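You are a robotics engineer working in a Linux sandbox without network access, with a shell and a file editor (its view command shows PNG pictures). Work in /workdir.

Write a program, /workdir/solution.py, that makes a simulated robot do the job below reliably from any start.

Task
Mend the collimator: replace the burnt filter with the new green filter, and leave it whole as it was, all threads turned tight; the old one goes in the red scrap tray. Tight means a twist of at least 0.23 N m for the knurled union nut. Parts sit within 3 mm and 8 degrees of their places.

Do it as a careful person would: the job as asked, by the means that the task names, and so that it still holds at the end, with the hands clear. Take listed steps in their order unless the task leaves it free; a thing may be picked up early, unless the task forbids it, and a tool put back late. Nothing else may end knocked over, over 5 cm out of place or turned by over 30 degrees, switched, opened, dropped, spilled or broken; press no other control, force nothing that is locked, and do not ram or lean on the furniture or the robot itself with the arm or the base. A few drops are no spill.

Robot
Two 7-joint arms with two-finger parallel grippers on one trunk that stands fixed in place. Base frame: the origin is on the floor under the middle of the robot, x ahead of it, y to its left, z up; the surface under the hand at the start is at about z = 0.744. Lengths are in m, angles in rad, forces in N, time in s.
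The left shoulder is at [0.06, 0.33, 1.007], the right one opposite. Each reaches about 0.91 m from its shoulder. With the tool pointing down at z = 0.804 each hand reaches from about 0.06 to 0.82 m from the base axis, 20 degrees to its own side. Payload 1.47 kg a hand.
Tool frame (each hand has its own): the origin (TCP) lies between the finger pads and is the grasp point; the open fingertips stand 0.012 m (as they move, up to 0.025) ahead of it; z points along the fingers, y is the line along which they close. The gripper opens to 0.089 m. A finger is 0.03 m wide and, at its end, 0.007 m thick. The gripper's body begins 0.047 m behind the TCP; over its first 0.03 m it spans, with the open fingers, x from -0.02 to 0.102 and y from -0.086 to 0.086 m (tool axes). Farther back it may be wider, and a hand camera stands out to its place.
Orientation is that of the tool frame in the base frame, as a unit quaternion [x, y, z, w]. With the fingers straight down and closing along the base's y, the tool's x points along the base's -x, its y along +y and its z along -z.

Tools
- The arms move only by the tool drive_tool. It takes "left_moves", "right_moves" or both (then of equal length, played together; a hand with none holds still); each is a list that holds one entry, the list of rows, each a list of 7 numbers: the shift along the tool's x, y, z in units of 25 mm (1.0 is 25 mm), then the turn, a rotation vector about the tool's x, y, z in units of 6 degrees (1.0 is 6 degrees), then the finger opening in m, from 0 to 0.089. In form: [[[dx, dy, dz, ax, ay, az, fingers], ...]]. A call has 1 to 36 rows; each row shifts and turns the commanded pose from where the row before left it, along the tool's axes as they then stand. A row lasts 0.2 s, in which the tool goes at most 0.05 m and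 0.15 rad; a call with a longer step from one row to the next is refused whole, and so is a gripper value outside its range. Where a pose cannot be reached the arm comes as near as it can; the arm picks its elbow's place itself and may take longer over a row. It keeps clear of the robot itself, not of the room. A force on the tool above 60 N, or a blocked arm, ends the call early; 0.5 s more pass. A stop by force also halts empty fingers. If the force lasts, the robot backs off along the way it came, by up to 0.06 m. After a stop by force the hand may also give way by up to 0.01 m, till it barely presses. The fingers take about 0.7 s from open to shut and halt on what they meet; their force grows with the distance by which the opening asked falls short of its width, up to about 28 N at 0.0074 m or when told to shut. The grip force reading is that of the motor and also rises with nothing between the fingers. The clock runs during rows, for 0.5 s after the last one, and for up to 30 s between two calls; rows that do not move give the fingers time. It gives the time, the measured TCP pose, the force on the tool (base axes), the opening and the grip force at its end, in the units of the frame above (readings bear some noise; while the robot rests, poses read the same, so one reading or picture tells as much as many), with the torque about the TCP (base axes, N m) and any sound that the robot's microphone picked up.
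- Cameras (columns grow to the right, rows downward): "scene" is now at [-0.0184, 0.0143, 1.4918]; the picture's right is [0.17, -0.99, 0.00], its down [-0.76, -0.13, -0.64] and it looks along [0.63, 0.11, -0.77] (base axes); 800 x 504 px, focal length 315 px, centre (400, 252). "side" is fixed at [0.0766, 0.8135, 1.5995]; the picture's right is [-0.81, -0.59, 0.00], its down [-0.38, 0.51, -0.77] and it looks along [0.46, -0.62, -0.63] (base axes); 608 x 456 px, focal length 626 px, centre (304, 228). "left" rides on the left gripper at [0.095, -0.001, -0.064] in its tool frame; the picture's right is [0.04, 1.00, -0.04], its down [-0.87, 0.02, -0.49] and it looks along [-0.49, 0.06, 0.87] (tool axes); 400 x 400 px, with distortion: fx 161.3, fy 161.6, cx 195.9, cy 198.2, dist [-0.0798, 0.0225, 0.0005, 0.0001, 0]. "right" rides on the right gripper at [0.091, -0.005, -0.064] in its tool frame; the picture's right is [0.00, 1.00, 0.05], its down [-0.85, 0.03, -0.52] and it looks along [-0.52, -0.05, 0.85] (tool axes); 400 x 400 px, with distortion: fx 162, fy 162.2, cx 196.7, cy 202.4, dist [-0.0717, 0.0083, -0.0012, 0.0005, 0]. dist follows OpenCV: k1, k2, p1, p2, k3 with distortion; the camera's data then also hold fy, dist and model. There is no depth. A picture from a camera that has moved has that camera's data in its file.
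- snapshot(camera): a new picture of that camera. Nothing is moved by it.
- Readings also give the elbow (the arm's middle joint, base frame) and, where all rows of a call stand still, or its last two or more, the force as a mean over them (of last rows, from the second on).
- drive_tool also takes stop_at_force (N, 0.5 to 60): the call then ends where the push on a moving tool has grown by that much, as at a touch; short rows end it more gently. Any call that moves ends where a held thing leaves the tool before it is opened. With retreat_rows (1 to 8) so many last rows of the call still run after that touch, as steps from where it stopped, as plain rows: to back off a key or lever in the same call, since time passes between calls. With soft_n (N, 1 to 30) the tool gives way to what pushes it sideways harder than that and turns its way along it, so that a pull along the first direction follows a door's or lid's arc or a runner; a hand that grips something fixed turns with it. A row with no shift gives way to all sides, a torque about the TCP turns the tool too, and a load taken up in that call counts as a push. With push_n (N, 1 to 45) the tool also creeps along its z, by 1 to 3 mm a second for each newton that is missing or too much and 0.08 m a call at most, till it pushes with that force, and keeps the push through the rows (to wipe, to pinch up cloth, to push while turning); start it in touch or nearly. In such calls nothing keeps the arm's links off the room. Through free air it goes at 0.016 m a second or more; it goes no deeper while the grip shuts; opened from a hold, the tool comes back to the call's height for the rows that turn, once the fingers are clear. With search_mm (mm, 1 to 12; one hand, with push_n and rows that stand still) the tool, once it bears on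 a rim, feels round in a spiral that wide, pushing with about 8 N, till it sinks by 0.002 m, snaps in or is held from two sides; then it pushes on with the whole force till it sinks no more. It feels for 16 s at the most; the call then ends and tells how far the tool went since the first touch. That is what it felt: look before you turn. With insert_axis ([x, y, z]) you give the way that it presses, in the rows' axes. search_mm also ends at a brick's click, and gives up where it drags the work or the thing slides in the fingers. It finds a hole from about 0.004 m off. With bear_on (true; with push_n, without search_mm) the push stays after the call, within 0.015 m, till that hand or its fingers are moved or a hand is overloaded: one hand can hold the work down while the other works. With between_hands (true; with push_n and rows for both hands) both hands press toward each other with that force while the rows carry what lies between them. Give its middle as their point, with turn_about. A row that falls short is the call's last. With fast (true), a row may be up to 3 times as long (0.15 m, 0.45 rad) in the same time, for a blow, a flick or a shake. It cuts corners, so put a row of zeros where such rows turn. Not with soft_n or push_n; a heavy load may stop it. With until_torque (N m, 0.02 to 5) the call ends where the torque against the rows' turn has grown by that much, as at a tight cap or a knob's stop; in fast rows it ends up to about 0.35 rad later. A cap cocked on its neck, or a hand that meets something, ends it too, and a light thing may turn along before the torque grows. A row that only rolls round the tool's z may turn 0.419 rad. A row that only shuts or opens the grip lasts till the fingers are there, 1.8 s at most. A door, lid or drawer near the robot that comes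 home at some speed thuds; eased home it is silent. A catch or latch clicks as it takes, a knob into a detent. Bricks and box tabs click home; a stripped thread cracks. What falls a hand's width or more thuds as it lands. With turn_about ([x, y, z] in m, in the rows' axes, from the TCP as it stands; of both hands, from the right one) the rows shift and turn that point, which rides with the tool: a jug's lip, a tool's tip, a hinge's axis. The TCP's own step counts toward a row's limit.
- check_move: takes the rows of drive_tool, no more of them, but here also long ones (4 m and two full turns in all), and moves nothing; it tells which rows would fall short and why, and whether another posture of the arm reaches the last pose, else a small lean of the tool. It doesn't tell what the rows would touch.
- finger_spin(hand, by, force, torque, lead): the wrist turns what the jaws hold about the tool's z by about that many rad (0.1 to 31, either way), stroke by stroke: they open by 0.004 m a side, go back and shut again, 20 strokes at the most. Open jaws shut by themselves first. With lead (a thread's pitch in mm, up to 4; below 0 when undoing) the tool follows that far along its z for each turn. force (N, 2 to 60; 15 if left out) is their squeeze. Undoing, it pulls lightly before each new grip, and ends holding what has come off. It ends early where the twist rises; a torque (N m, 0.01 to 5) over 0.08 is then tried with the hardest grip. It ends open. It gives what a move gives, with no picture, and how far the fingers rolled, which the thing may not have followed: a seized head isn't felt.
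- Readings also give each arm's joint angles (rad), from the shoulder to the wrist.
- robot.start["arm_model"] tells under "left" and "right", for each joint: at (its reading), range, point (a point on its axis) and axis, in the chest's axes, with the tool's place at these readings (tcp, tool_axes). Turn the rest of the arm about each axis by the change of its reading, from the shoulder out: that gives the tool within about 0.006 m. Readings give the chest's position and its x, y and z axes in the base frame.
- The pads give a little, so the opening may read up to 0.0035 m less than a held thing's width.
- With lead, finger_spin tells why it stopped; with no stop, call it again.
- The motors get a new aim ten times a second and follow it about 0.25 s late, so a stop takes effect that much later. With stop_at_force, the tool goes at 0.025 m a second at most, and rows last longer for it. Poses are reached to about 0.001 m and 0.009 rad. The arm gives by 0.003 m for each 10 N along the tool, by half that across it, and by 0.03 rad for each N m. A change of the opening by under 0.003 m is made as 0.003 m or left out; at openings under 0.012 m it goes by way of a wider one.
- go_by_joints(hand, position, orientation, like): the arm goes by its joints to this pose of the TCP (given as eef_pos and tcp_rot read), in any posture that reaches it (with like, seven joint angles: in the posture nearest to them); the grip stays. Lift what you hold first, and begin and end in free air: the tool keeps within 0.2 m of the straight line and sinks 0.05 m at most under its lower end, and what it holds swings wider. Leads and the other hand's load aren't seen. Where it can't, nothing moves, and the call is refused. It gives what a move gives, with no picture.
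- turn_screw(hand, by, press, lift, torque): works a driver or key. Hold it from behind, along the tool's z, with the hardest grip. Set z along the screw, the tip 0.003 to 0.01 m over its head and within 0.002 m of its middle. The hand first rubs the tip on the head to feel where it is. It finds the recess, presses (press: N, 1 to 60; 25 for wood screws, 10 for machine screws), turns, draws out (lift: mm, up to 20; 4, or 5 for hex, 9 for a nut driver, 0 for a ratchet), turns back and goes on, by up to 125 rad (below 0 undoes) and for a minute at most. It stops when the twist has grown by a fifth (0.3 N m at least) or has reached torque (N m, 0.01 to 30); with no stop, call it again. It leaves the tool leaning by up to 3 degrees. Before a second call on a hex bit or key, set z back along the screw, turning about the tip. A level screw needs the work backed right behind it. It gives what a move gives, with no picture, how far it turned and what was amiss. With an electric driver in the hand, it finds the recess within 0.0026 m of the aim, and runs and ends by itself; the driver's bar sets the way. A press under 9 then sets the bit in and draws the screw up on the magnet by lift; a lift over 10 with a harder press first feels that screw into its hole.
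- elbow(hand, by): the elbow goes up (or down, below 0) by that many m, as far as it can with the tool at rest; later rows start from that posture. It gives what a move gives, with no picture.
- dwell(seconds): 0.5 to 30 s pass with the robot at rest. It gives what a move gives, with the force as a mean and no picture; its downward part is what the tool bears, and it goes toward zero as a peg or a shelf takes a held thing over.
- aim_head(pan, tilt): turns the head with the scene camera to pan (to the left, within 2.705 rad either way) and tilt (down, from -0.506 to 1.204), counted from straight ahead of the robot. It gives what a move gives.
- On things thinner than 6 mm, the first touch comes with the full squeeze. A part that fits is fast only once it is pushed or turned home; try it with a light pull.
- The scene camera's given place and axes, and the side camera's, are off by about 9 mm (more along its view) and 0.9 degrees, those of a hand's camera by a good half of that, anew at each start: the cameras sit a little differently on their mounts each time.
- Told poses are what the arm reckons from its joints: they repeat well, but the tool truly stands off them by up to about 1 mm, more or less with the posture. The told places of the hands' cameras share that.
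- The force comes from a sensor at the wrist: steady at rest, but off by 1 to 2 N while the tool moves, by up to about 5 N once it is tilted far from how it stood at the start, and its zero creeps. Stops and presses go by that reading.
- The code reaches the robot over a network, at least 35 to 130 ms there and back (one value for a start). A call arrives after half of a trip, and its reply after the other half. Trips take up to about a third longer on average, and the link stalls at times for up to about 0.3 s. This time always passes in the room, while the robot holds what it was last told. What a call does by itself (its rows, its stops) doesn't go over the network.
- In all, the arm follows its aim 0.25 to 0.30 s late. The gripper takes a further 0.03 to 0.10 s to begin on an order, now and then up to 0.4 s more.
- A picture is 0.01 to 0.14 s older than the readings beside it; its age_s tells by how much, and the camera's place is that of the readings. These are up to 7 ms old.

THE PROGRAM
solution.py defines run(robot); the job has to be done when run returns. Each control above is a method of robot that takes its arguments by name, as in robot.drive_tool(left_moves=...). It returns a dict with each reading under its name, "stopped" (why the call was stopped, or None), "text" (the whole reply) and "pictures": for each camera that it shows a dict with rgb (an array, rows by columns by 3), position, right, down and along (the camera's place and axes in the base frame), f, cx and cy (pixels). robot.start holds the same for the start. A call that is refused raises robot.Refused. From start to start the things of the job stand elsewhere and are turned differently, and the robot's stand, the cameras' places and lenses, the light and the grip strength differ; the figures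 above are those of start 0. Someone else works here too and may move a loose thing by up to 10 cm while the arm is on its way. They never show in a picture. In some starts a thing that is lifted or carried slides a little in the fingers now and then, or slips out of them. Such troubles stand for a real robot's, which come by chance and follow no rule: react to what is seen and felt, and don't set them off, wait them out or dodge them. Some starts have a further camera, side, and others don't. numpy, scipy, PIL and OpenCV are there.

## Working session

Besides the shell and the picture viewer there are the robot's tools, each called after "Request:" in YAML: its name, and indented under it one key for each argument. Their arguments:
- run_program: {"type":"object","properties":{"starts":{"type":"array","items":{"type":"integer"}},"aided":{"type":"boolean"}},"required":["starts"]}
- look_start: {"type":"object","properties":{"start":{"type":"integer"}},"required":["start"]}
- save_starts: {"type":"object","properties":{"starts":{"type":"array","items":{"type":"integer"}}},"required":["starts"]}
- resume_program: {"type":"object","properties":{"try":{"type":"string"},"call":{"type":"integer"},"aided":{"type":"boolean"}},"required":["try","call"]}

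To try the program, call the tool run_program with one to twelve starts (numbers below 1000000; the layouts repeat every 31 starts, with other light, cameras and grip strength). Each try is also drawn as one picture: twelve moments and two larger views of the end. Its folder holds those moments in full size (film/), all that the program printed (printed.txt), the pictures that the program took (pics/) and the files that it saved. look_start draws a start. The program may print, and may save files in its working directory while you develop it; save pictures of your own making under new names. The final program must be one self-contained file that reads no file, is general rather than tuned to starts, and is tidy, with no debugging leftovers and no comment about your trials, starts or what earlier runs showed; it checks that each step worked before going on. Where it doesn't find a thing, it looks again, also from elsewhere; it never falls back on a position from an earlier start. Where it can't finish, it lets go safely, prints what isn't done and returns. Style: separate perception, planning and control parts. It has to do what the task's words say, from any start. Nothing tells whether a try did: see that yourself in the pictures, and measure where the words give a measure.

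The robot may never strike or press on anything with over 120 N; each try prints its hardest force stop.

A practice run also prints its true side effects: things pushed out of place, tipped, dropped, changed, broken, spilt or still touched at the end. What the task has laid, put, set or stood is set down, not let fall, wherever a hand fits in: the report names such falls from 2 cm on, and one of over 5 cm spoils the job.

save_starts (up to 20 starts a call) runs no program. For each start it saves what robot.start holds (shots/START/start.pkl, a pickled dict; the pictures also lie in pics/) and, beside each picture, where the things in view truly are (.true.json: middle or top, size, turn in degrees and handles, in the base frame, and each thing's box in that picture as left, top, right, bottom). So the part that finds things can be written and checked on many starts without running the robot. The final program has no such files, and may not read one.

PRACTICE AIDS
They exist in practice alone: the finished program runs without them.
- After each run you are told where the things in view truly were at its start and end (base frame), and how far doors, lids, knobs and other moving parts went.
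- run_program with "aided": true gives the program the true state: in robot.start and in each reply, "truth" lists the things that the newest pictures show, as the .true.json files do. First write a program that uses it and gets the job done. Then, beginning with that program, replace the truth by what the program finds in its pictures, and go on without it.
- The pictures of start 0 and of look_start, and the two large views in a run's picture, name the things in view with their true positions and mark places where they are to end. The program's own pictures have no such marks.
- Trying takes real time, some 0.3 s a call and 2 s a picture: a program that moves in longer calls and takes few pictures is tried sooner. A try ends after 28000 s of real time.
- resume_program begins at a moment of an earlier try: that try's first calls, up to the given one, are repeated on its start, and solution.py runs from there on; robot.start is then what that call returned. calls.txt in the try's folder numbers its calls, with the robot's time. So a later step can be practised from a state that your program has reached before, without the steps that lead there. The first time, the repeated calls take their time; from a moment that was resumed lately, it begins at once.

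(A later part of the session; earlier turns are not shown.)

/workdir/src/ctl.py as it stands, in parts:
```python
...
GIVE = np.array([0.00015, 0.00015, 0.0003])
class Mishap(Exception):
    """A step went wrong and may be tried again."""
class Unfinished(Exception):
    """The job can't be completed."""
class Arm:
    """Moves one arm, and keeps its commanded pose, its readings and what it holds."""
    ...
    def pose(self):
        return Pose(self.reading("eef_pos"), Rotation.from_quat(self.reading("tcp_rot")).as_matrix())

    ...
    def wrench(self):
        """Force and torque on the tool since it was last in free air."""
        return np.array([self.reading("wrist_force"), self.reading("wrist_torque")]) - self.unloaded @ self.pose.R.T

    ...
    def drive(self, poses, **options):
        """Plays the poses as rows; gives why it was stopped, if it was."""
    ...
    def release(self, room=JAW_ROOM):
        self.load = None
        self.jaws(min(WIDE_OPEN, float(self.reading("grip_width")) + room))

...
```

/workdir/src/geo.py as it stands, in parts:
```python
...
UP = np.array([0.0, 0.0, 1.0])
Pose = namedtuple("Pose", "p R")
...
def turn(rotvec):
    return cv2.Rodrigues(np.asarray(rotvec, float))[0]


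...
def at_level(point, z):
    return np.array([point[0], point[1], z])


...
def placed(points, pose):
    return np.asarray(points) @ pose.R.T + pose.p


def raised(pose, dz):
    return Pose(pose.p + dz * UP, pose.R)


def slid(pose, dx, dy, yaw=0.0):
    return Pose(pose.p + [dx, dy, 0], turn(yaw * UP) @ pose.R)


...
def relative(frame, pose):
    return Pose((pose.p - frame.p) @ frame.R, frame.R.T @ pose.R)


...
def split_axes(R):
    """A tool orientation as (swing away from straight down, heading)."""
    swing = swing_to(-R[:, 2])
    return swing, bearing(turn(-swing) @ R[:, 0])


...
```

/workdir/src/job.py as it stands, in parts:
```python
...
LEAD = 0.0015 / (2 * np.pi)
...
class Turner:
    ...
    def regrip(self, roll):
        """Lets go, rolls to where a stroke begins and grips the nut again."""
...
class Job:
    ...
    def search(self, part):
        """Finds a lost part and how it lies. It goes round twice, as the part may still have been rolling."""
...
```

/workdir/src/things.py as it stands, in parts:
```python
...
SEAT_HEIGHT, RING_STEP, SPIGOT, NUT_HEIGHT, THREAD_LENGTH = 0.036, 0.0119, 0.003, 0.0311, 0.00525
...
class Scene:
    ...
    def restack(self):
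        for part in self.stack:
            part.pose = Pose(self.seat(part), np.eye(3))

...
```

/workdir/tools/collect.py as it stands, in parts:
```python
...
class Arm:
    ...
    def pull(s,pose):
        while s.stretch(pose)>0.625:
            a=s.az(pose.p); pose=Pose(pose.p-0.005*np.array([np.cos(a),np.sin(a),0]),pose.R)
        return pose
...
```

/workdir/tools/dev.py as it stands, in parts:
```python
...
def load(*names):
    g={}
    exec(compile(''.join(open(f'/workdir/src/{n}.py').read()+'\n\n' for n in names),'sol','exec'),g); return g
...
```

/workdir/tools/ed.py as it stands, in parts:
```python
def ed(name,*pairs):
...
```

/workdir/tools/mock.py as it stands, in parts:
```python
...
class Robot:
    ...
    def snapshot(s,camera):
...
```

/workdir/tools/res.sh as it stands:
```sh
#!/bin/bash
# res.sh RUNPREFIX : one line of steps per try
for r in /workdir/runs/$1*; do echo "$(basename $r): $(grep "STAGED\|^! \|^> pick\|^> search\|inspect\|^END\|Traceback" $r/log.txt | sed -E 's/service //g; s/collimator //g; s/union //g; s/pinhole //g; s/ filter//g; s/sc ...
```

```bash
cd /workdir && for s in 26 29; do awk '/^> do_up/{f=1} f{print; n++} n>24{exit}' runs/015_start$s/log.txt | tail -12 | sed -E 's/ q \[[^]]*\]//; s/ e \[[^]]*\] er \[[^]]*\]//' | cut -c1-190; done; sed -n '268,272p' runs/015_start26/calls.txt | cut -c1-150; cat tools/build.sh; ls runs/015_start26 | head -5
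```

```text
D321 t538 l turn_by<stroke<do_up<screw_on n11 p [627.7  41.2 819.2] roll 1.37 tilt -0.00 F [-0.2 -0.3 -0.5] Tz 0.02 w 43.3  
D322 t542 l turn_by<stroke<do_up<screw_on n11 p [627.7  41.2 818.9] roll 0.20 tilt -0.00 F [-0.2 -0.5 -0.5] Tz 0.02 w 43.3  
D323 t545 l turn_by<stroke<do_up<screw_on n11 p [627.8  41.5 818.6] roll -1.01 tilt -0.00 F [-0.5 -0.3 -0.4] Tz 0.01 w 43.3  
D324 t548 l turn_by<stroke<do_up<screw_on n11 p [627.8  41.6 818.3] roll -2.21 tilt -0.00 F [-0.5 -0.5 -0.5] Tz 0.03 w 43.3  
D325 t549 l jaws<release<regrip<do_up<screw_on n1 p [627.8  41.6 818.3] roll -2.21 tilt -0.00 F [ 0.  -0.4 -0.7] Tz 0.02 w 57.7  
D326 t552 l regrip<do_up<screw_on n13 p [627.6  42.2 818.2] roll 2.56 tilt 0.00 F [ 0.  -0.1 -0.2] Tz 0.01 w 57.7  
D327 t554 l jaws<grip<regrip<do_up<screw_on n1 p [627.4  41.9 818.2] roll 2.56 tilt 0.00 F [ 0.2 -0.5 -0.5] Tz 0.01 w 43.3  
D328 t557 l turn_by<stroke<do_up<screw_on n11 p [628.1  41.6 817.9] roll 1.37 tilt 0.00 F [ 0.1 -0.4 -0.7] Tz 0.04 w 43.3  
D329 t560 l turn_by<stroke<do_up<screw_on n11 p [628.3  41.  817.6] roll 0.19 tilt 0.00 F [-0.7  2.3 -0.5] Tz 0.05 w 43.3  
D330 t563 l turn_by<stroke<do_up<screw_on n11 p [627.5  40.4 817. ] roll -1.00 tilt 0.00 F [-0.9  1.1 -0.7] Tz 0.02 w 43.3  
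D331 t564 l turn_by<stroke<do_up<screw_on n11 p [627.3  39.4 817. ] roll -1.34 tilt -0.00 F [ 0.5 -1.6 -0.3] Tz -0.14 w 43.3 stopped in row 5 (left hand): the torque grew by the amount asked
D332 t565 l turn_by<tighten<do_up<screw_on n1 p [627.1  40.3 816.9] roll -1.36 tilt -0.00 F [ 0.  -1.1 -0.4] Tz 0.13 w 43.3  
D276 t486 l turn_by<stroke<do_up<screw_on n11 p [558.4  17.7 832.5] roll 1.28 tilt 0.00 F [ 0.4 -0.5  0.1] Tz -0.01 w 42.8  
D277 t489 l turn_by<stroke<do_up<screw_on n11 p [558.3  17.7 832.2] roll 0.08 tilt 0.00 F [-0.1 -0.1  0.1] Tz 0.00 w 42.8  
D278 t494 l turn_by<stroke<do_up<screw_on n11 p [558.3  17.7 831.6] roll -1.12 tilt 0.00 F [ 0.8 -1.6  0. ] Tz 0.01 w 42.8  
D279 t498 l turn_by<stroke<do_up<screw_on n11 p [558.4  17.7 831.4] roll -2.31 tilt 0.00 F [ 0.3 -0.6 -0.1] Tz -0.03 w 42.8  
D280 t500 l jaws<release<regrip<do_up<screw_on n1 p [558.5  17.6 831.6] roll -2.31 tilt 0.00 F [ 0.  -0.6  0.2] Tz -0.01 w 56.8  
D281 t503 l regrip<do_up<screw_on n13 p [558.5  17.4 832.2] roll 2.48 tilt 0.00 F [ 0.4 -0.7  0.1] Tz -0.01 w 56.8  
D282 t504 l jaws<grip<regrip<do_up<screw_on n1 p [558.6  17.2 832.2] roll 2.48 tilt 0.00 F [ 0.3 -0.6  0.2] Tz -0.01 w 42.8  
D283 t507 l turn_by<stroke<do_up<screw_on n11 p [558.1  17.3 831.9] roll 1.28 tilt 0.00 F [ 0.3 -0.7  0.1] Tz -0.01 w 42.8  
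D284 t510 l turn_by<stroke<do_up<screw_on n11 p [558.   17.9 831.7] roll 0.08 tilt 0.00 F [ 0.2 -0.1  0.2] Tz 0.00 w 42.8  
D285 t514 l turn_by<stroke<do_up<screw_on n11 p [558.3  18.  831.4] roll -1.12 tilt -0.00 F [ 1.6 -3.7  0.2] Tz 0.03 w 42.8  
D286 t517 l turn_by<stroke<do_up<screw_on n11 p [558.7  17.7 831. ] roll -2.32 tilt -0.00 F [ 1.2 -3.7  0.3] Tz 0.03 w 42.8  
D287 t518 l jaws<release<regrip<do_up<screw_on n1 p [558.9  18.3 832.1] roll -2.32 tilt 0.00 F [ 0.3 -0.3  0. ] Tz -0.01 w 57.2  
268 445.4 s drive_tool
269 445.4 s snapshot
270 446.5 s drive_tool
271 448.5 s drive_tool
272 449.7 s drive_tool
#!/bin/bash
# build.sh [hook files...]
cd /workdir
python3 - "$@" <<'P'
import sys
s='\n\n\n'.join(open(f'src/{n}.py').read().strip('\n') for n in 'geo vis things plan ctl job'.split())+'\n'
for h in sys.argv[1:]: s+=open(f'tools/{h}.py').read()
compile(s,'solution.py','exec'); open('solution.py','w').write(s); print(len(s.splitlines()),'lines')
P
calls.txt
film
film.png
log.txt
pics
```

```bash
cd /workdir && cat > tools/exp_press.py <<'E'


def run(robot):
    np.set_printoptions(precision=2, suppress=True, linewidth=200)
    arm = Arm(robot, "left"); arm.opening = 0.0
    def yaws():
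        r = robot.snapshot(camera="left")
        return [(t['name'][-5:], t.get('yaw')) for t in r.get('truth') or [] if 'stand' in t['name'] or 'nut' in t['name']]
    def step(angle, press):
        hand = arm.pose
        arm.drive([Pose(hand.p - GIVE[2] * press * UP, turn(angle * UP) @ hand.R)])
        return '%.2f/%.0f/%.1f' % (arm.wrench[1, 2], arm.wrench[0, 2], arm.pose.p[2] * 1e3 - 800)
    print(yaws(), split_axes(arm.pose.R)[1])
    for press, n in ((0, 5), (8, 8), (15, 8), (22, 5)):
        print(press, step(0, press), step(0, press), '|', *[step(-0.035, press) for _ in range(n)])
        print('  ', yaws(), '%.2f' % split_axes(arm.pose.R)[1])
    for press, n in ((15, 10),):
        print('undo', press, step(0, press), '|', *[step(0.08, press) for _ in range(n)])
        print('  ', yaws(), '%.2f' % split_axes(arm.pose.R)[1])
    step(0, 0); arm.release()
E
tools/build.sh exp_press
```

```text
1717 lines
```

Request:
resume_program:
  try: "runs/015_start26"
  call: 331
  aided: true

```text
start 26: the program ran to its end; ended at 606 s after 53 calls; force stops 0; side effects: the hand isn't clear of tube nut; tube nut was turned back after it was tightened; picture: runs/016_start26/film.png
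truly, at the start (base frame, m): collimator service stand middle [0.628, 0.042, 0.754], turned -114.0 degrees; green filter middle [0.586, 0.143, 0.749], turned -32.0 degrees; brass collimator tube middle [0.628, 0.042, 0.823], turned -114.0 degrees; knurled union nut middle [0.628, 0.042, 0.788], turned -114.0 degrees; red scrap tray top [0.633, -0.154, 0.739], turned 62.0 degrees; red scrap tray middle [0.633, -0.154, 0.749], turned -118.0 degrees; crystallising dish middle [0.517, -0.069, 0.751], turned -84.0 degrees; lint-free cloth middle [0.683, -0.503, 0.845], its own corners [[0.778, -0.567, 0.845], [0.747, -0.413, 0.846], [0.593, -0.441, 0.847], [0.623, -0.595, 0.846]], 100% lying open; service board middle [0.609, 0.208, 0.738], turned -105.0 degrees; conical flask middle [0.545, 0.461, 0.807], turned 141.0 degrees
truly, at the end (base frame, m): collimator service stand middle [0.635, 0.035, 0.754], turned 45.0 degrees; green filter middle [0.634, 0.035, 0.777], turned -25.0 degrees; brass collimator tube middle [0.634, 0.035, 0.823], turned 66.0 degrees; knurled union nut middle [0.635, 0.035, 0.788], turned -60.0 degrees; burnt filter middle [0.634, -0.152, 0.746], turned 85.0 degrees; red scrap tray top [0.633, -0.154, 0.739], turned 62.0 degrees; crystallising dish middle [0.517, -0.069, 0.751], turned -84.0 degrees; service board middle [0.61, 0.208, 0.738], turned -105.0 degrees; red scrap tray middle [0.633, -0.154, 0.749], turned -118.0 degrees; collimator leaflet middle [0.883, -0.043, 0.867], turned -97.0 degrees; lint-free cloth middle [0.683, -0.503, 0.845], its own corners [[0.778, -0.567, 0.845], [0.747, -0.413, 0.846], [0.593, -0.441, 0.847], [0.623, -0.595, 0.846]], 100% lying open; conical flask middle [0.545, 0.461, 0.807], turned 141.0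 degrees; laundry basket middle [0.825, 0.424, 0.779], turned 180.0 degrees
[('stand', 65.0), ('n nut', -65.0)] -2.131086752804774
0 -0.10/-0/17.2 -0.07/-0/17.2 | 0.07/-0/17.2 0.04/-1/17.2 0.18/-0/17.2 0.15/-0/17.2 0.14/-0/16.9
   [('stand', 61.0), ('n nut', -73.0)] -2.27
8 0.09/4/16.9 0.09/4/16.9 | 0.20/4/17.0 0.20/5/17.1 0.21/5/17.1 0.23/5/17.1 0.24/6/17.1 0.22/6/16.9 0.24/6/16.9 0.23/6/17.0
   [('stand', 55.0), ('n nut', -85.0)] -2.49
15 0.05/9/17.0 0.04/12/17.0 | 0.28/11/17.1 0.29/11/17.1 0.30/13/17.2 0.29/12/17.2 0.30/12/17.1 0.30/13/17.1 0.31/13/17.1 0.32/13/16.8
   [('stand', 51.0), ('n nut', -97.0)] -2.70
22 0.06/17/16.8 0.06/18/16.8 | 0.30/18/16.9 0.28/19/17.0 0.39/19/17.0 0.39/18/16.9 0.33/18/16.9
   [('stand', 45.0), ('n nut', -104.0)] -2.82
undo 15 0.08/17/16.8 | -0.27/18/16.9 -0.25/16/16.9 -0.20/16/16.9 -0.16/15/16.9 -0.11/15/16.9 -0.07/15/16.9 -0.03/15/17.0 -0.02/15/17.0 0.00/15/17.0 -0.02/15/17.0
   [('stand', 45.0), ('n nut', -60.0)] -2.06
```

```bash
cd /workdir && cp -r src tmp/src_015 && python3 - <<'E'
import pickle,glob
for f in sorted(glob.glob('shots/*/start.pkl'))[:40]:
    s=pickle.load(open(f,'rb'))
    if any(isinstance(v,str) and 'ight means' in v for v in s.values()): print(f,'has task text')
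print([k for k in s])
E
cat tools/ed.py; PYTHONPATH=tools python3 - <<'E'
from ed import ed
ed('job',
'''LEAD = 0.0015 / (2 * np.pi)
TIGHT = 0.40
''','''LEAD = 0.0015 / (2 * np.pi)
SNUG, TIGHT, AT_STOP = 0.12, 0.25, 0.40
HOLD_DOWN = 23.0
''',
'''        if not arm.opening:
            arm.release(0.014)
''','''        if not arm.opening:
            self.turn_by(0)
            arm.release(0.014)
''',
('    def turn_by(self','    def lifts_off'),
'''    def press(self, angle):
        """Near the thread's tight end the hand bears down, so that the stand doesn't turn with the nut."""
        return HOLD_DOWN if angle and self.scene.nut_rise < 0.4 * THREAD_LENGTH else -1.8 * np.sign(angle)

    def turn_by(self, angle, **options):
        """Turns the nut round the axis on which the jaws have centred, following its thread; tells if it was stopped."""
        scene, hand, start = self.scene, self.arm.pose, self.roll
        across = at_level(hand.R[:, 1], 0)
        scene.plate.pose = slid(scene.plate.pose, *across[:2] * ((hand.p - self.nut.pose.p) @ across))
        scene.restack()
        hold = relative(self.pose(start), hand).p
        press = min(self.press(angle), (hand.p[2] - self.pose(start).p[2] + 0.008) / GIVE[2])
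        angles = np.linspace(0, angle, 2 + int(abs(angle) / 0.13))
        poses = [raised(self.pose(start + done), LEAD * done) for done in angles]
        stopped = self.arm.drive([Pose(placed(hold - GIVE * press * pose.R[2], pose), pose.R) for pose in poses], **options)
        scene.nut_rise = np.clip(scene.nut_rise + LEAD * (self.roll - start), 0, THREAD_LENGTH)
        scene.restack()
        return bool(stopped)

    def stroke(self, end, limit):
        """Turns the nut till the tool's roll is at the end; tells whether the twist reached the limit before."""
        count = 1 + int(abs(end - self.roll) / 1.4)
        angle = (end - self.roll) / count
        return any(self.turn_by(angle, until_torque=max(0.08, limit + np.sign(angle) * self.twist)) for _ in range(count))

''',
'''    def pose(self, roll):
''','''    @property
    def twist(self):
        return self.arm.wrench[1, 2]

    def pose(self, roll):
''',
'''        """Tries the nut with a light pull."""
''','''        """Tries the nut with a light pull."""
        self.turn_by(0)
''',
'self.stroke(self.span, 0.75, -2.0)','self.stroke(self.span, 0.75)',
'-self.span - 0.1), 0.3, 0)','-self.span - 0.1), 0.3)',
('            if self.stroke(-self.span, 0.12, 1.5)','# ======================================================================================================================\n# Control: the job'),
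'''            if self.stroke(-self.span, SNUG) and self.tighten():
                self.turn_by(0)
                if self.scene.nut_rise > 0.3 * THREAD_LENGTH:
                    self.scene.sound_layers = 0
                    raise Mishap("the union nut jams on its thread")
                return
        raise Mishap("the union nut doesn't take its thread")

    def tighten(self):
        """Turns on in small steps, to the nut's stop or till the stand gives; tells false if the nut still runs freely."""
        twists = []
        while self.twist < AT_STOP and sum(twists) < 4.2:
            if len(twists) > 5 and np.median(twists[-6:]) < SNUG / 2:
                return False
            if self.roll < -self.span:
                self.regrip(self.span / 2)
            self.turn_by(-0.035)
            twists.append(self.twist)
        if self.twist < AT_STOP and np.median(twists[-5:]) < TIGHT:
            raise Unfinished("something slips before the union nut is tight")
        return True


''')
ed('ctl','''        relaxed = Pose(self.pose.p - GIVE * force, turn(-0.03 * torque) @ self.pose.R)''','''        relaxed = Pose(placed(-GIVE * (force @ self.pose.R), self.pose), turn(-0.03 * torque) @ self.pose.R)''')
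E
tools/build.sh hook; grep -n "turn_by<stroke<do_up" runs/015_start29/log.txt | sed -n '17,24p' | sed -E 's/ q \[[^]]*\]//; s/ e \[[^]]*\] er \[[^]]*\]//' | cut -c1-190
```

```text
['stopped', 'text', 'clock', 'left_eef_pos', 'left_tcp_rot', 'left_wrist_force', 'left_wrist_torque', 'left_grip_width', 'left_finger_force', 'left_joint angles', 'left_elbow', 'right_eef_pos', 'right_tcp_rot', 'right_wrist_force', 'right_wrist_torque', 'right_grip_width', 'right_finger_force', 'right_joint angles', 'right_elbow', 'chest position', 'chest axes', 'head pan, tilt', 'pictures', 'arm_model']
def ed(name,*pairs):
    p=f'/workdir/src/{name}.py' if '/' not in name else f'/workdir/{name}.py'; s=open(p).read()
    for a,b in zip(pairs[::2],pairs[1::2]):
        if isinstance(a,tuple):
            i=s.index(a[0]); j=s.index(a[1],i+1) if a[1] else len(s); s=s[:i]+b+s[j:]
        else:
            assert s.count(a)==1,(s.count(a),a); s=s.replace(a,b)
    open(p,'w').write(s)
1770 lines
409:D292 t533 l turn_by<stroke<do_up<screw_on n11 p [558.1  17.1 829.2] roll -1.12 tilt -0.00 F [-0.2 -0.6 -0.1] Tz 0.00 w 43.2  
410:D293 t536 l turn_by<stroke<do_up<screw_on n11 p [557.7  17.5 829. ] roll -1.80 tilt -0.00 F [ 0.1 -0.7  0.6] Tz -0.16 w 43.2 stopped in row 8 (left hand): the torque grew by the amount a
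444:D327 t569 l turn_by<stroke<do_up<screw_on n9 p [557.8  18.7 828.5] roll -0.20 tilt 0.00 F [-0.6 -0.4  0.1] Tz 0.26 w 43.2  
445:D328 t572 l turn_by<stroke<do_up<screw_on n9 p [558.   18.4 827.5] roll -1.25 tilt -0.00 F [0.1 0.4 0.3] Tz 0.21 w 42.8  
446:D329 t573 l turn_by<stroke<do_up<screw_on n9 p [557.7  18.  827.4] roll -1.35 tilt -0.00 F [ 0.2 -1.1  0.3] Tz -0.19 w 42.8 stopped in row 3 (left hand): the torque grew by the amount as
480:D363 t606 l turn_by<stroke<do_up<screw_on n11 p [558.9  17.3 829.3] roll 2.46 tilt 0.00 F [-0.4 -0.1  0.8] Tz -0.32 w 42.4 stopped in row 2 (left hand): the torque grew by the amount ask
511:D394 t635 l turn_by<stroke<do_up<screw_on n11 p [560.3  17.9 828.3] roll 0.23 tilt -0.00 F [0.1 0.  0.1] Tz 0.26 w 42.8  
512:D395 t636 l turn_by<stroke<do_up<screw_on n11 p [560.3  17.8 828.2] roll 0.07 tilt -0.00 F [ 0.6 -0.4  0.3] Tz -0.20 w 42.8 stopped in row 2 (left hand): the torque grew by the amount as
```

```bash
cd /workdir && PYTHONPATH=tools python3 - <<'E'
from ed import ed
ed('job','(hand.p[2] - self.pose(start).p[2] + 0.008) / GIVE[2])','max(0, hand.p[2] - self.pose(start).p[2] + 0.008) / GIVE[2])')
E
tools/build.sh hook
```

```text
1770 lines
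```

Request:
run_program:
  starts: [26,27,29,19]
  aided: true

```text
start 26: the program ran to its end; ended at 454 s after 265 calls; force stops 0; side effects: none; picture: runs/017_start26/film.png
truly, at the start (base frame, m): collimator service stand middle [0.628, 0.042, 0.754], turned -114.0 degrees; green filter middle [0.586, 0.143, 0.749], turned -32.0 degrees; brass collimator tube middle [0.628, 0.042, 0.823], turned -114.0 degrees; knurled union nut middle [0.628, 0.042, 0.788], turned -114.0 degrees; red scrap tray top [0.633, -0.154, 0.739], turned 62.0 degrees; red scrap tray middle [0.633, -0.154, 0.749], turned -118.0 degrees; crystallising dish middle [0.517, -0.069, 0.751], turned -84.0 degrees; lint-free cloth middle [0.683, -0.503, 0.845], its own corners [[0.778, -0.567, 0.845], [0.747, -0.413, 0.846], [0.593, -0.441, 0.847], [0.623, -0.595, 0.846]], 100% lying open; service board middle [0.609, 0.208, 0.738], turned -105.0 degrees; conical flask middle [0.545, 0.461, 0.807], turned 141.0 degrees
truly, at the end (base frame, m): collimator service stand middle [0.636, 0.036, 0.754], turned -130.0 degrees; green filter middle [0.636, 0.035, 0.777], turned -103.0 degrees; blue pinhole disc middle [0.636, 0.035, 0.789], turned -160.0 degrees; brass collimator tube middle [0.636, 0.035, 0.823], turned -146.0 degrees; knurled union nut middle [0.636, 0.036, 0.788], turned -165.0 degrees; burnt filter middle [0.632, -0.154, 0.746], turned -83.0 degrees; red scrap tray top [0.633, -0.154, 0.739], turned 62.0 degrees; conical flask middle [0.545, 0.461, 0.807], turned 141.0 degrees; lint-free cloth middle [0.683, -0.503, 0.845], its own corners [[0.778, -0.567, 0.845], [0.747, -0.413, 0.846], [0.593, -0.441, 0.847], [0.623, -0.595, 0.846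]], 100% lying open
Stopped: something slips before the union nut is tight. Not done: put the collimator together and tighten its nut.

start 27: the program ran to its end; ended at 635 s after 400 calls; force stops 0; side effects: none; picture: runs/017_start27/film.png
truly, at the start (base frame, m): collimator service stand middle [0.705, 0.019, 0.751], turned -65.0 degrees; green filter middle [0.647, 0.168, 0.747], turned 103.0 degrees; brass collimator tube middle [0.705, 0.019, 0.823], turned -65.0 degrees; knurled union nut middle [0.705, 0.019, 0.786], turned -65.0 degrees; red scrap tray top [0.664, -0.218, 0.735], turned 99.0 degrees; bench cleaner spray middle [0.46, -0.404, 0.866], turned -16.0 degrees; red scrap tray middle [0.664, -0.218, 0.745], turned -81.0 degrees; crystallising dish middle [0.455, -0.109, 0.747], turned -105.0 degrees; long-stemmed green ball middle [0.562, -0.06, 0.784], turned 20.0 degrees; lab beaker middle [0.433, 0.38, 0.779], turned 12.0 degrees; lint-free cloth middle [0.721, -0.52, 0.842], its own corners [[0.823, -0.573, 0.842], [0.775, -0.423, 0.843], [0.625, -0.468, 0.844], [0.672, -0.618, 0.843]], 100% lying open; service board middle [0.607, 0.178, 0.735], turned -88.0 degrees
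truly, at the end (base frame, m): collimator service stand middle [0.706, 0.022, 0.751], turned -105.0 degrees; green filter middle [0.706, 0.022, 0.776], turned 17.0 degrees; blue pinhole disc middle [0.707, 0.022, 0.788], turned -111.0 degrees; brass collimator tube middle [0.707, 0.021, 0.823], turned -116.0 degrees; knurled union nut middle [0.706, 0.022, 0.786], turned -167.0 degrees; burnt filter middle [0.66, -0.217, 0.743], turned -67.0 degrees; red scrap tray top [0.664, -0.218, 0.735], turned 99.0 degrees; bench cleaner spray middle [0.46, -0.404, 0.866], turned -16.0 degrees; lab beaker middle [0.433, 0.38, 0.779], turned 12.0 degrees

start 29: the program ran to its end; ended at 2052 s after 1156 calls; force stops 0; side effects: none; picture: runs/017_start29/film.png
truly, at the start (base frame, m): collimator service stand middle [0.56, 0.018, 0.767], turned -99.0 degrees; green filter middle [0.617, 0.159, 0.763], turned -106.0 degrees; brass collimator tube middle [0.56, 0.018, 0.836], turned -99.0 degrees; knurled union nut middle [0.56, 0.018, 0.8], turned -99.0 degrees; red scrap tray top [0.625, -0.19, 0.752], turned 101.0 degrees; reagent jar middle [0.425, -0.372, 0.799], turned 86.0 degrees; crystallising dish middle [0.386, -0.028, 0.762], turned -52.0 degrees; red scrap tray middle [0.625, -0.19, 0.762], turned -79.0 degrees; service board middle [0.573, 0.192, 0.751], turned -83.0 degrees; lint-free cloth middle [0.627, -0.509, 0.858], its own corners [[0.721, -0.575, 0.858], [0.693, -0.42, 0.859], [0.538, -0.445, 0.86], [0.565, -0.599, 0.859]], 100% lying open; long-stemmed green ball middle [0.474, 0.422, 0.799], turned -64.0 degrees
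truly, at the end (base frame, m): collimator service stand middle [0.56, 0.017, 0.767], turned -111.0 degrees; green filter middle [0.56, 0.017, 0.79], turned -124.0 degrees; brass collimator tube middle [0.559, 0.017, 0.836], turned -44.0 degrees; knurled union nut middle [0.56, 0.017, 0.8], turned -139.0 degrees; burnt filter middle [0.627, -0.187, 0.759], turned -139.0 degrees; red scrap tray top [0.625, -0.19, 0.752], turned 101.0 degrees; reagent jar middle [0.425, -0.372, 0.799], turned 86.0 degrees; long-stemmed green ball middle [0.474, 0.422, 0.799], turned -64.0 degrees; lint-free cloth middle [0.627, -0.509, 0.858], its own corners [[0.721, -0.575, 0.858], [0.693, -0.42, 0.859], [0.538, -0.445, 0.86], [0.565, -0.599, 0.859]], 100% lying open
Trying again: the collimator tube slipped out.
Trying again: the fingers met something on the way to the collimator tube.
Trying again: the fingers met something on the way to the collimator tube.
Trying again: the fingers met something on the way to the collimator tube.
Trying again: the fingers met something on the way to the collimator tube.
Trying again: the fingers met something on the way to the collimator tube.
Trying again: the jaws missed the collimator tube.
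Trying again: the jaws missed the collimator tube.
Trying again: the fingers met something on the way to the collimator tube.
Trying again: the fingers met something on the way to the collimator tube.
Trying again: the jaws missed the collimator tube.
Trying again: the jaws missed the collimator tube.
Trying again: the collimator tube slipped out.
Trying again: the collimator tube slipped out.
Trying again: the union nut slipped out.
Trying again: the union nut doesn't take its thread.
Trying again: the union nut doesn't take its thread.

start 19: the program ran to its end; ended at 1255 s after 842 calls; force stops 0; side effects: none; picture: runs/017_start19/film.png
truly, at the start (base frame, m): collimator service stand middle [0.724, 0.068, 0.754], turned -92.0 degrees; green filter middle [0.521, 0.166, 0.75], turned -109.0 degrees; brass collimator tube middle [0.724, 0.068, 0.822], turned -92.0 degrees; knurled union nut middle [0.724, 0.068, 0.787], turned -92.0 degrees; red scrap tray top [0.584, -0.126, 0.738], turned 106.0 degrees; red scrap tray middle [0.584, -0.126, 0.748], turned -74.0 degrees; crystallising dish middle [0.474, 0.036, 0.749], turned -86.0 degrees; service board middle [0.569, 0.229, 0.738], turned -83.0 degrees; reagent jar middle [0.436, -0.363, 0.789], turned 49.0 degrees
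truly, at the end (base frame, m): collimator service stand middle [0.724, 0.068, 0.754], turned -92.0 degrees; green filter middle [0.725, 0.068, 0.777], turned 163.0 degrees; blue pinhole disc middle [0.725, 0.068, 0.789], turned -19.0 degrees; brass collimator tube middle [0.646, 0.231, 0.752], turned 22.0 degrees; knurled union nut middle [0.556, 0.249, 0.765], turned 97.0 degrees; burnt filter middle [0.584, -0.123, 0.746], turned -77.0 degrees; red scrap tray top [0.584, -0.126, 0.738], turned 106.0 degrees; reagent jar middle [0.436, -0.363, 0.789], turned 49.0 degrees; lint-free cloth middle [0.654, -0.475, 0.845], its own corners [[0.749, -0.539, 0.845], [0.719, -0.385, 0.846], [0.564, -0.412, 0.847], [0.594, -0.567, 0.846]], 100% lying open; service board middle [0.569, 0.229, 0.738], turned -83.0 degrees
Trying again: the collimator tube doesn't go into its seat.
Trying again: the collimator tube slipped out.
Trying again: the left arm met something on its way.
Trying again: the left arm met something on its way.
Trying again: the fingers met something on the way to the collimator tube.
Stopped: too much has gone wrong. Not done: put the collimator together and tighten its nut.
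```

```bash
cd /workdir && tools/res.sh 017 900; cat > tools/sq.sh <<'E'
#!/bin/bash
sed -E 's/ q \[[^]]*\]//; s/ e \[[^]]*\] er \[[^]]*\]//; s/stopped in row ([0-9]+) \(\w+ hand\): the (\w+).*/STOP\1 \2/; s/-0\.00?( |\])/0\1/g; s/ +/ /g; s/<(do_up|undo)<\w+//; s/turn_by<//' | cut -c1-${1:-150}
E
chmod +x tools/sq.sh; for s in 26 27; do echo == $s; grep -B3 "turn_by<tighten" runs/017_start$s/log.txt | tools/sq.sh | sed -E 's/ t[0-9]+ l//; s/ tilt \S+//; s/ w \S+//' | head -22; done
```

```text
017_start19: ?green [.97 0/0] nut>b tube>b disc>b burnt>t ?burnt [.99 0/0] green>s ?nut [.75 0/0] green>s disc>s tube>s !(tube doesn't go into its seat")) disc>b disc>s tube>s tube>s tube>s tube>s tube>s tube>s tube>s tube>s tube>s tube>s tube>s tube>s tube>s tube>s tube>s tube>s tube>s tube>s tube>s tube>s tube>s tube>s tube>s tube>s tube>s tube>s tube>s !(tube slipped out')) ?tube [.90 100/101] tube>s !(left arm met something on its way') ?tube [.89 101/101] tube>s !(left arm met something on its way') ?tube [.91 101/101] tube>s !(fingers met something on the way t) 1531
017_start26: ?green [.95 0/0] nut>b tube>b disc>b burnt>t green>s disc>s tube>s nut>s ! do_up: Unfinished('something slips before the nut is tight') ! deliver: Unfinished('something slips before the nut is tight') 666
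017_start27: ?green [.92 0/0] nut>b tube>b disc>b burnt>t ?burnt [.94 0/0] green>s disc>s tube>s nut>s 1000
017_start29: ?green [.99 0/0] nut>b tube>b !(tube slipped out')) ?tube [.87 100/101] disc>b burnt>t green>s disc>s tube>s !(fingers met something on the way t) ?tube [.84 101/101] tube>s !(fingers met something on the way t) ?tube [.84 102/101] tube>s !(fingers met something on the way t) ?tube [.86 101/101] tube>s !(fingers met something on the way t) ?tube [.85 101/101] tube>s !(fingers met something on the way t) ?tube [.83 101/101] tube>s ?tube [.91 101/101] tube>s !(jaws missed the tube')) ?tube [.88 100/100] tube>s !(jaws missed the tube')) ?tube [.91 100/100] tube>s ?tube [.91 101/101] tube>s !(fingers met something on the way t) ?tube [.88 100/100] tube>s !(fingers met something on the way t) ?tube [.90 101/100] tube>s ?tube [.89 100/100] tube>s ?tube [.90 100/100] tube>s ?tube [.84 100/100] tube>s !(jaws missed the tube')) ?tube [.86 100/100] tube>s !(jaws missed the tube')) ?tube [.86 100/1
== 26
< over_seat -0.60
> do_up 
D193 stroke n8 p [630.7 37. 819.5] roll -0.98 F [ 0. -0.3 -0.3] Tz -0.01 STOP4 torque
D194 tighten n2 p [630.7 37. 819.5] roll -1.01 F [-0.4 0.1 0. ] Tz 0.04 
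D195 tighten n2 p [630.7 37. 819.5] roll -1.05 F [-0.3 0.1 -0.1] Tz 0.04 
D196 tighten n2 p [630.7 37. 819.4] roll -1.07 F [-0.4 -0.1 0.1] Tz 0.03 
D197 tighten n2 p [630.7 37. 819.4] roll -1.11 F [-1.2 0.3 2.2] Tz 0.03 
D198 tighten n2 p [630.7 37. 819.4] roll -1.14 F [-0.7 0.5 2.7] Tz 0.04 
D199 tighten n2 p [630.7 37. 819.4] roll -1.17 F [0.1 0.3 1. ] Tz 0.03 
--
D213 stroke n12 p [630.1 36.9 819.3] roll 1.14 F [0.1 0. 0.1] Tz 0.01 
D214 stroke n12 p [630.1 37.2 819. ] roll -0.07 F [-0.3 0. 0. ] Tz 0.03 
D215 stroke n12 p [630.2 37.3 818.9] roll -0.29 F [-0.2 1.3 -0.2] Tz -0.02 STOP5 torque
D216 tighten n2 p [630.2 37.3 818.9] roll -0.32 F [-0.1 0.6 -0.4] Tz 0.04 
D217 tighten n2 p [630.2 37.3 818.9] roll -0.35 F [-0.9 0.3 1.5] Tz 0.03 
D218 tighten n2 p [630.2 37.3 818.9] roll -0.38 F [-0.7 0.3 2.1] Tz 0.04 
D219 tighten n2 p [630.2 37.3 818.9] roll -0.41 F [-0.4 0.6 2.5] Tz 0.04 
D220 tighten n2 p [630.2 37.4 818.9] roll -0.45 F [0. 0.3 0.5] Tz 0.04 
D221 tighten n2 p [630.2 37.4 818.9] roll -0.48 F [-0.6 0.6 2.2] Tz 0.04 
--
D226 regrip n14 p [629.5 38.4 818.3] roll 2.33 F [ 0.1 0.4 -0.3] Tz 0.00 
D227 jaws<grip<regrip n1 p [629.2 37.7 818.5] roll 2.33 F [-0.2 -0.1 -0.2] Tz 0.01 
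== 27
< over_seat 1.56
> do_up 
D246 stroke n5 p [703.6 21.4 822.1] roll -0.58 F [ 0.4 -0.8 0.5] Tz -0.02 STOP2 torque
D247 tighten n2 p [703.6 21.4 822.1] roll -0.61 F [ 2.2 -0.5 0. ] Tz 0.00 
D248 tighten n2 p [703.6 21.4 822.1] roll -0.65 F [ 2.5 -1.1 0.3] Tz -0.01 
D249 tighten n2 p [703.6 21.4 822.1] roll -0.68 F [ 1.4 -0.8 0.7] Tz -0.02 
D250 tighten n2 p [703.7 21.4 822.1] roll -0.72 F [ 0.2 -0.6 0.9] Tz -0.04 
D251 tighten n2 p [703.6 21.4 822.1] roll -0.75 F [ 3.5 -1.4 -0.3] Tz 0.00 
D252 tighten n2 p [703.7 21.4 822.1] roll -0.79 F [-1.9 1. 3. ] Tz 0.02 
--
D261 regrip n9 p [702.2 18.6 820.3] roll 1.15 F [-0.3 -0.2 -0.2] Tz -0.02 
D262 jaws<grip<regrip n1 p [702.1 19.2 820.8] roll 1.15 F [ 0. -0.2 0. ] Tz -0.01 
D263 stroke n10 p [702. 19.3 820.8] roll 1.12 F [-0.6 -0.4 0.6] Tz -0.05 STOP3 torque
D264 tighten n2 p [702. 19.3 820.8] roll 1.09 F [-0.8 -0.6 0.3] Tz 0.02 
D265 tighten n2 p [702. 19.4 820.8] roll 1.06 F [-0.6 -0.2 2. ] Tz 0.01 
D266 tighten n2 p [701.9 19.5 820.8] roll 1.02 F [ 0.2 -0.3 2.6] Tz 0.01 
D267 tighten n2 p [701.9 19.5 820.8] roll 0.99 F [-1.4 0.5 0.6] Tz 0.01 
D268 tighten n2 p [701.9 19.6 820.8] roll 0.95 F [-0.7 0. 1.9] Tz 0.01 
D269 tighten n2 p [701.8 19.7 820.7] roll 0.92 F [-0.5 0. 2.4] Tz 0.01 
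--
D280 regrip n9 p [702.9 18.7 819.6] roll 1.15 F [-0.4 0. 0.4] Tz -0.04 
D281 jaws<grip<regrip n1 p [702.4 19.1 819.4] roll 1.15 F [-0.5 -0.3 0.1] Tz -0.03 
```

```bash
cd /workdir && cat > tools/tq2.py <<'E'
import sys,re,glob
for f in sorted(glob.glob(f'/workdir/runs/{sys.argv[1]}/log.txt')):
    on=0; out=[]; key=sys.argv[2] if len(sys.argv)>2 else 'do_up'
    for l in open(f):
        if l.startswith('> '+key): on+=1
        elif l.startswith('> ') and on: on+=10
        if on==1 and l[0]=='D':
            F=list(map(float,re.search(r' F \[(.*?)\]',l)[1].split())); z=float(re.search(r' p \[(.*?)\]',l)[1].split()[2]); T=float(re.search(r'Tz (\S+)',l)[1])
            k='G' if 'grip<' in l and '<grip' in l else 'S' if 'by<stroke' in l else 't' if 'by<tighten' in l else None
            if k: out.append('%s%d/%.0f%s%s'%(k*(k!='t'),100*T,F[2],'~%.0f'%(F[0]**2+F[1]**2)**.5*((F[0]**2+F[1]**2)>9),'!'*('stopped' in l))+('@%.1f'%(z%100) if k!='t' else ''))
    print(f.split('/')[3],' '.join(out[-int(sys.argv[3]) if len(sys.argv)>3 else 0:]).replace('/-0','/0'))
E
python3 tools/tq2.py '017_start2*' | cut -c1-1100;  python3 tools/tq2.py '017_*' undo | cut -c1-200
```

```text
017_start26 S-1/0!@19.5 4/0 4/0 3/0 3/2 4/3 3/1 S1/0@19.3 G2/1@21.2 S0/0@20.9 S0/0@20.6 S4/0@20.3 S1/0@20.0 G1/0@19.7 S1/0@19.3 S3/0@19.0 S-2/0!@18.9 4/0 3/2 4/2 4/2 4/0 4/2 S2/0@18.6 S3/0@18.4 G1/0@18.5 S-1/0!@18.5 4/0 3/2 4/2 4/0 -1/2 3/0 S0/0@18.2 S4/7@17.7 S5/11@17.4 S18/14@17.1 G1/1@11.3 S-12/1!@11.3 16/3 22/4 20/4 22/4 21/6 24/5 25/6 25/6 26/6 25/7 24/7 25/6 27/6 24/7 27/7 25/7 26/6 23/8
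017_start27 S-2/0!@22.1 0/0 -1/0 -2/1 -4/1 0/0~4 2/3 G-2/2~5@20.2 S0/0@19.9 S-1/0@19.9 G-1/0@20.8 S-5/1!@20.8 2/0 1/2 1/3 1/1 1/2 1/2 S0/0@20.5 S3/0@20.2 G-2/0@20.1 S-5/0@19.9 S2/0~4@19.7 G-3/0@19.4 S-4/0!@19.3 1/2 2/2 0/2 2/3 1/3 1/1 S-3/0@18.9 S2/1@18.8 G-3/0@18.4 S-1/0@18.0 S-4/0!@18.0 2/0 1/2 2/3 -1/0 1/2 2/3 S-3/1@17.7 G-1/0@18.1 S-5/0!@18.1 1/0 1/2 1/1 0/2 1/1 1/2 S-6/1!@18.1 0/0 1/2 0/1 -1/2 1/3 -1/1 S0/0@18.0 S-2/0@17.8 G-1/0@17.5 S-4/0!@17.5 3/10~9 2/12~7 3/15~10 3/16~10 3/17~9 3/18~9 S2/18~10@17.0 S0/16@16.6 G-2/0~4@9.0 S-5/1!@9.0 -1/0~4 0/0 0/2 0/3 0/2 -3/0~3 S2/0@8.7 S-4/0!@8.7 2/0 1/0 1/2 2/1 1/1 1/2 S-2/0@8.3 G-3/0@16.0 S-6/1!@16.0 2/9~4 3/13~7 3/15~10 3/16~8 2/17~8 3/18~9 S2/19~11@15.7 S1/17@15.3 G-4/0~5@7.9 S-3/1!@7.9 0/0~3 0/0 0/0 1/1~3 -3/1 0/0 S-4/1!@7.5 -3/0 -2/0 1/0 1/0 0/0 1/0 S22/0@7.5 S-19/1!@7.0 37/0 G-7/1~3@15.8 43/9~4
017_start29 S-1/0!@35.0 6/1 5/1 6/0 6/1 4/3 5/1 S6/1@34.7 S-2/0!@34.5 6/1 4/1 4/1 6/1 5/0 5/1 G2/0@34.0 S-2/1!@34.0 4/0 4/3 5/3 4/4 4/1 4/1 S6/0@33.7 S-3/0!@33.5 5/3 5/4 4/1 4/3 6/3 5/1 S2/1@32.9 S1/1@32.6 G1/0@33.2 S-1/0!@33.2 4/0 5/2 5/3 5/3 5/3 5/1 S1/0@32.5 S-2/1!@32.5 5/3 5/3 3/1 3/3 3/1 5/3 S2/0@32.1 S3/0@31.9 S2/0@31.8 G1/0@31.8 S2/1@31.5 S5/10~5@30.9 S6/13~5@29.5 S6/15~6@28.1 G-1/2~3@27.6 S-1/1!@27.6 5/11~5 5/13~6 4/14~7 5/13~5 4/14~5 4/14~5 S-3/1!@27.2 5/9~4 5/12~6 5/12~6 0/14~8 5/13~4 5/13~3 S-3/1!@26.8 6/9~4 5/11~5 5/12~7 5/12~6 5/12~4 5/12~5 S5/11~4@26.2 S6/13~4@25.8 S19/8@23.5
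017_start19 G-2/2@16.5 S1/11~8@16.5 S-1/14~7@16.6 G-3/0~4@17.2 S-3/10~8@17.2 S1/12~7@17.2 G-3/0@17.8 S-4/10~9@18.0 S-1/12~8@18.0 G-2/0@18.0 S-4/9~5@18.3 S0/13~7@18.4 G-3/-1@18.9 S-4/0@19.3 S-1/0@19.4 
017_start26 G1/0@16.8 S-4/9@17.0 S-4/15~5@17.2 S-3/17@17.4 S-5/18~3@17.6 G-1/3@16.8 S-4/11~3@17.1 S-4/14~4@17.7 S-4/15~4@17.9 S-3/9@18.0 G-2/2@18.8 S1/0~3@19.1 S-2/0@19.4 S3/0@19.6 S1/1@20.2 G-2/0@19.
017_start27 G2/1~4@15.5 S-2/9~6@15.9 S-2/13~7@16.0 G1/0@15.5 S-2/10~7@15.6 S-2/12~7@15.9 G0/0@15.7 S-2/10~8@16.2 S-4/12~4@15.9 G1/3@17.1 S-2/10~6@17.3 S-4/13~4@17.5 G0/0@17.0 S-2/9~6@17.3 S-4/3@17.4 G
017_start29 G1/0@29.0 S-5/11~6@28.6 S-4/16~8@28.7 S-4/17~7@28.9 S-5/19~7@28.6 G0/0@30.6 S-3/12~6@30.7 S-4/13~5@29.5 S-5/12~4@28.3 S-4/6@28.4 G-4/1@32.4 S3/-2@32.7 S-4/0@32.8 S-2/0@33.1 S-4/0@33.5 G0/0
```

```bash
cd /workdir && grep -E "^D2(3[5-9]|4[0-5]) " runs/017_start26/log.txt | sed -E 's/ q \[[^]]*\]//; s/ er \[[^]]*\]//; s/ +/ /g; s/<do_up\S*//' | cut -c1-170; grep -E "^D(4[5-9]|5[0-7]) " runs/017_start26/log.txt | sed -E 's/ q \[[^]]*\]//; s/ er \[[^]]*\]//; s/ +/ /g; s/<undo\S*//' | cut -c1-150
```

```text
D235 t409 l turn_by<stroke n11 p [629.3 37.7 818.2] e [-0.2 0.2 0.5] roll 1.00 tilt 0.00 F [ 0.1 -0.1 -0.1] Tz 0.00 w 43.3 
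D236 t413 l turn_by<stroke n11 p [630.4 37.2 817.7] e [ 1.1 -0.4 6.7] roll -0.14 tilt 0.01 F [-2.8 1. 7.3] Tz 0.04 w 43.3 
D237 t415 l turn_by<stroke n11 p [631.5 36.7 817.4] e [2.4 0. 6.9] roll -1.27 tilt -0.00 F [ 1.2 0.5 11.3] Tz 0.05 w 43.3 
D238 t418 l turn_by<stroke n11 p [631.4 36.7 817.1] e [ 0.3 -0.5 6.9] roll -2.42 tilt -0.01 F [-0.9 1.1 13.6] Tz 0.18 w 43.3 
D239 t419 l turn_by<regrip n2 p [631.5 36.7 817.1] e [0.1 0. 0. ] roll -2.42 tilt -0.01 F [0.3 0.7 7.6] Tz 0.15 w 43.3 
D240 t421 l jaws<release<regrip n1 p [631.5 36.8 817.1] e [0.1 0.1 1.6] roll -2.42 tilt -0.01 F [-0.3 0. -0.1] Tz 0.01 w 57.3 
D241 t424 l regrip n13 p [629.3 37.7 810.8] e [-2.4 1. -6.2] roll 2.35 tilt 0.01 F [ 0.2 -0.2 -0.3] Tz 0.00 w 57.3 
D242 t426 l jaws<grip<regrip n1 p [629.6 37.8 811.3] e [-0.8 0.3 -0.3] roll 2.35 tilt 0.01 F [ 2.6 -0.5 0.6] Tz 0.01 w 43.3 
D243 t427 l turn_by<stroke n12 p [629. 37.4 811.3] e [-3. -0.2 2.6] roll 2.33 tilt 0.01 F [-1.1 -0.1 0.6] Tz -0.12 w 43.3 stopped in row 3 (left hand): the torque grew by
D244 t428 l turn_by<tighten n2 p [629.9 37.7 811.4] e [0.8 0.3 2.4] roll 2.29 tilt -0.00 F [-1.5 -0.5 3.3] Tz 0.16 w 43.3 
D245 t429 l turn_by<tighten n2 p [630.7 37.8 811.3] e [0.7 0.1 2.3] roll 2.27 tilt -0.00 F [-0.7 -0.3 4.2] Tz 0.22 w 43.3 
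D45 t81 l turn_by<stroke n12 p [629.8 40.2 817. ] e [ 2.2 -1.3 6.8] roll -1.28 tilt -0.00 F [-0.3 -0.3 8.6] Tz -0.04 w 43.7 
D46 t84 l turn_by<stroke n12 p [631.6 39.5 817.2] e [ 1. -1.1 6.8] roll -0.10 tilt 0.00 F [-4.4 1.8 14.8] Tz -0.04 w 43.7 
D47 t87 l turn_by<stroke n12 p [631.5 39.5 817.4] e [ 0.4 -2.5 6.8] roll 1.10 tilt 0.00 F [-2.8 -0.9 16.7] Tz -0.03 w 43.7 
D48 t90 l turn_by<stroke n12 p [631.4 39.4 817.6] e [ 0.5 -0.2 6.8] roll 2.29 tilt -0.00 F [-3. 0.1 17.6] Tz -0.05 w 43.7 
D49 t91 l turn_by<lifts_off n2 p [631.3 39.4 817.6] e [-0.1 0. 0. ] roll 2.29 tilt -0.00 F [ 2.4 -1.8 8.3] Tz -0.04 w 43.7 
D50 t92 l feel<lifts_off n6 p [628.3 40.5 817.7] e [-2.9 1. -5.3] roll 2.29 tilt 0.00 F [ 2.3 -1.8 0.9] Tz -0.02 w 43.7 
D51 t94 l turn_by<regrip n2 p [627.6 40.8 817.7] e [-0.7 0.3 0. ] roll 2.29 tilt 0.01 F [ 2.6 -0.9 1.1] Tz -0.01 w 43.7 
D52 t94 l jaws<release<regrip n1 p [627.1 40.9 816. ] e [-0.9 0.3 -1.6] roll 2.29 tilt 0.01 F [-0.1 -0.2 -0.1] Tz -0.01 w 58.1 
D53 t98 l regrip n13 p [628.6 38.8 816.8] e [-1.1 0.6 -0.3] roll -2.48 tilt 0.01 F [-0.1 -0.3 0.3] Tz 0.00 w 58.1 
D54 t100 l jaws<grip<regrip n1 p [629. 39.8 816.8] e [-0.4 1.4 -0.2] roll -2.48 tilt 0.01 F [-1.2 2.2 2.6] Tz -0.01 w 43.3 
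D55 t102 l turn_by<stroke n11 p [630.5 38.3 817.1] e [ 1. -1. 6.9] roll -1.28 tilt 0.00 F [-3. 1.3 10.7] Tz -0.04 w 43.3 
D56 t105 l turn_by<stroke n11 p [632.5 36.3 817.7] e [ 0.5 -2.7 7.2] roll -0.09 tilt 0.01 F [-3.5 -0.2 14.2] Tz -0.04 w 43.3 
D57 t108 l turn_by<stroke n11 p [633. 36.4 817.9] e [ 1.2 -3.5 6.8] roll 1.09 tilt 0.00 F [ 0.1 -3.7 14.8] Tz -0.04 w 43.3 
```

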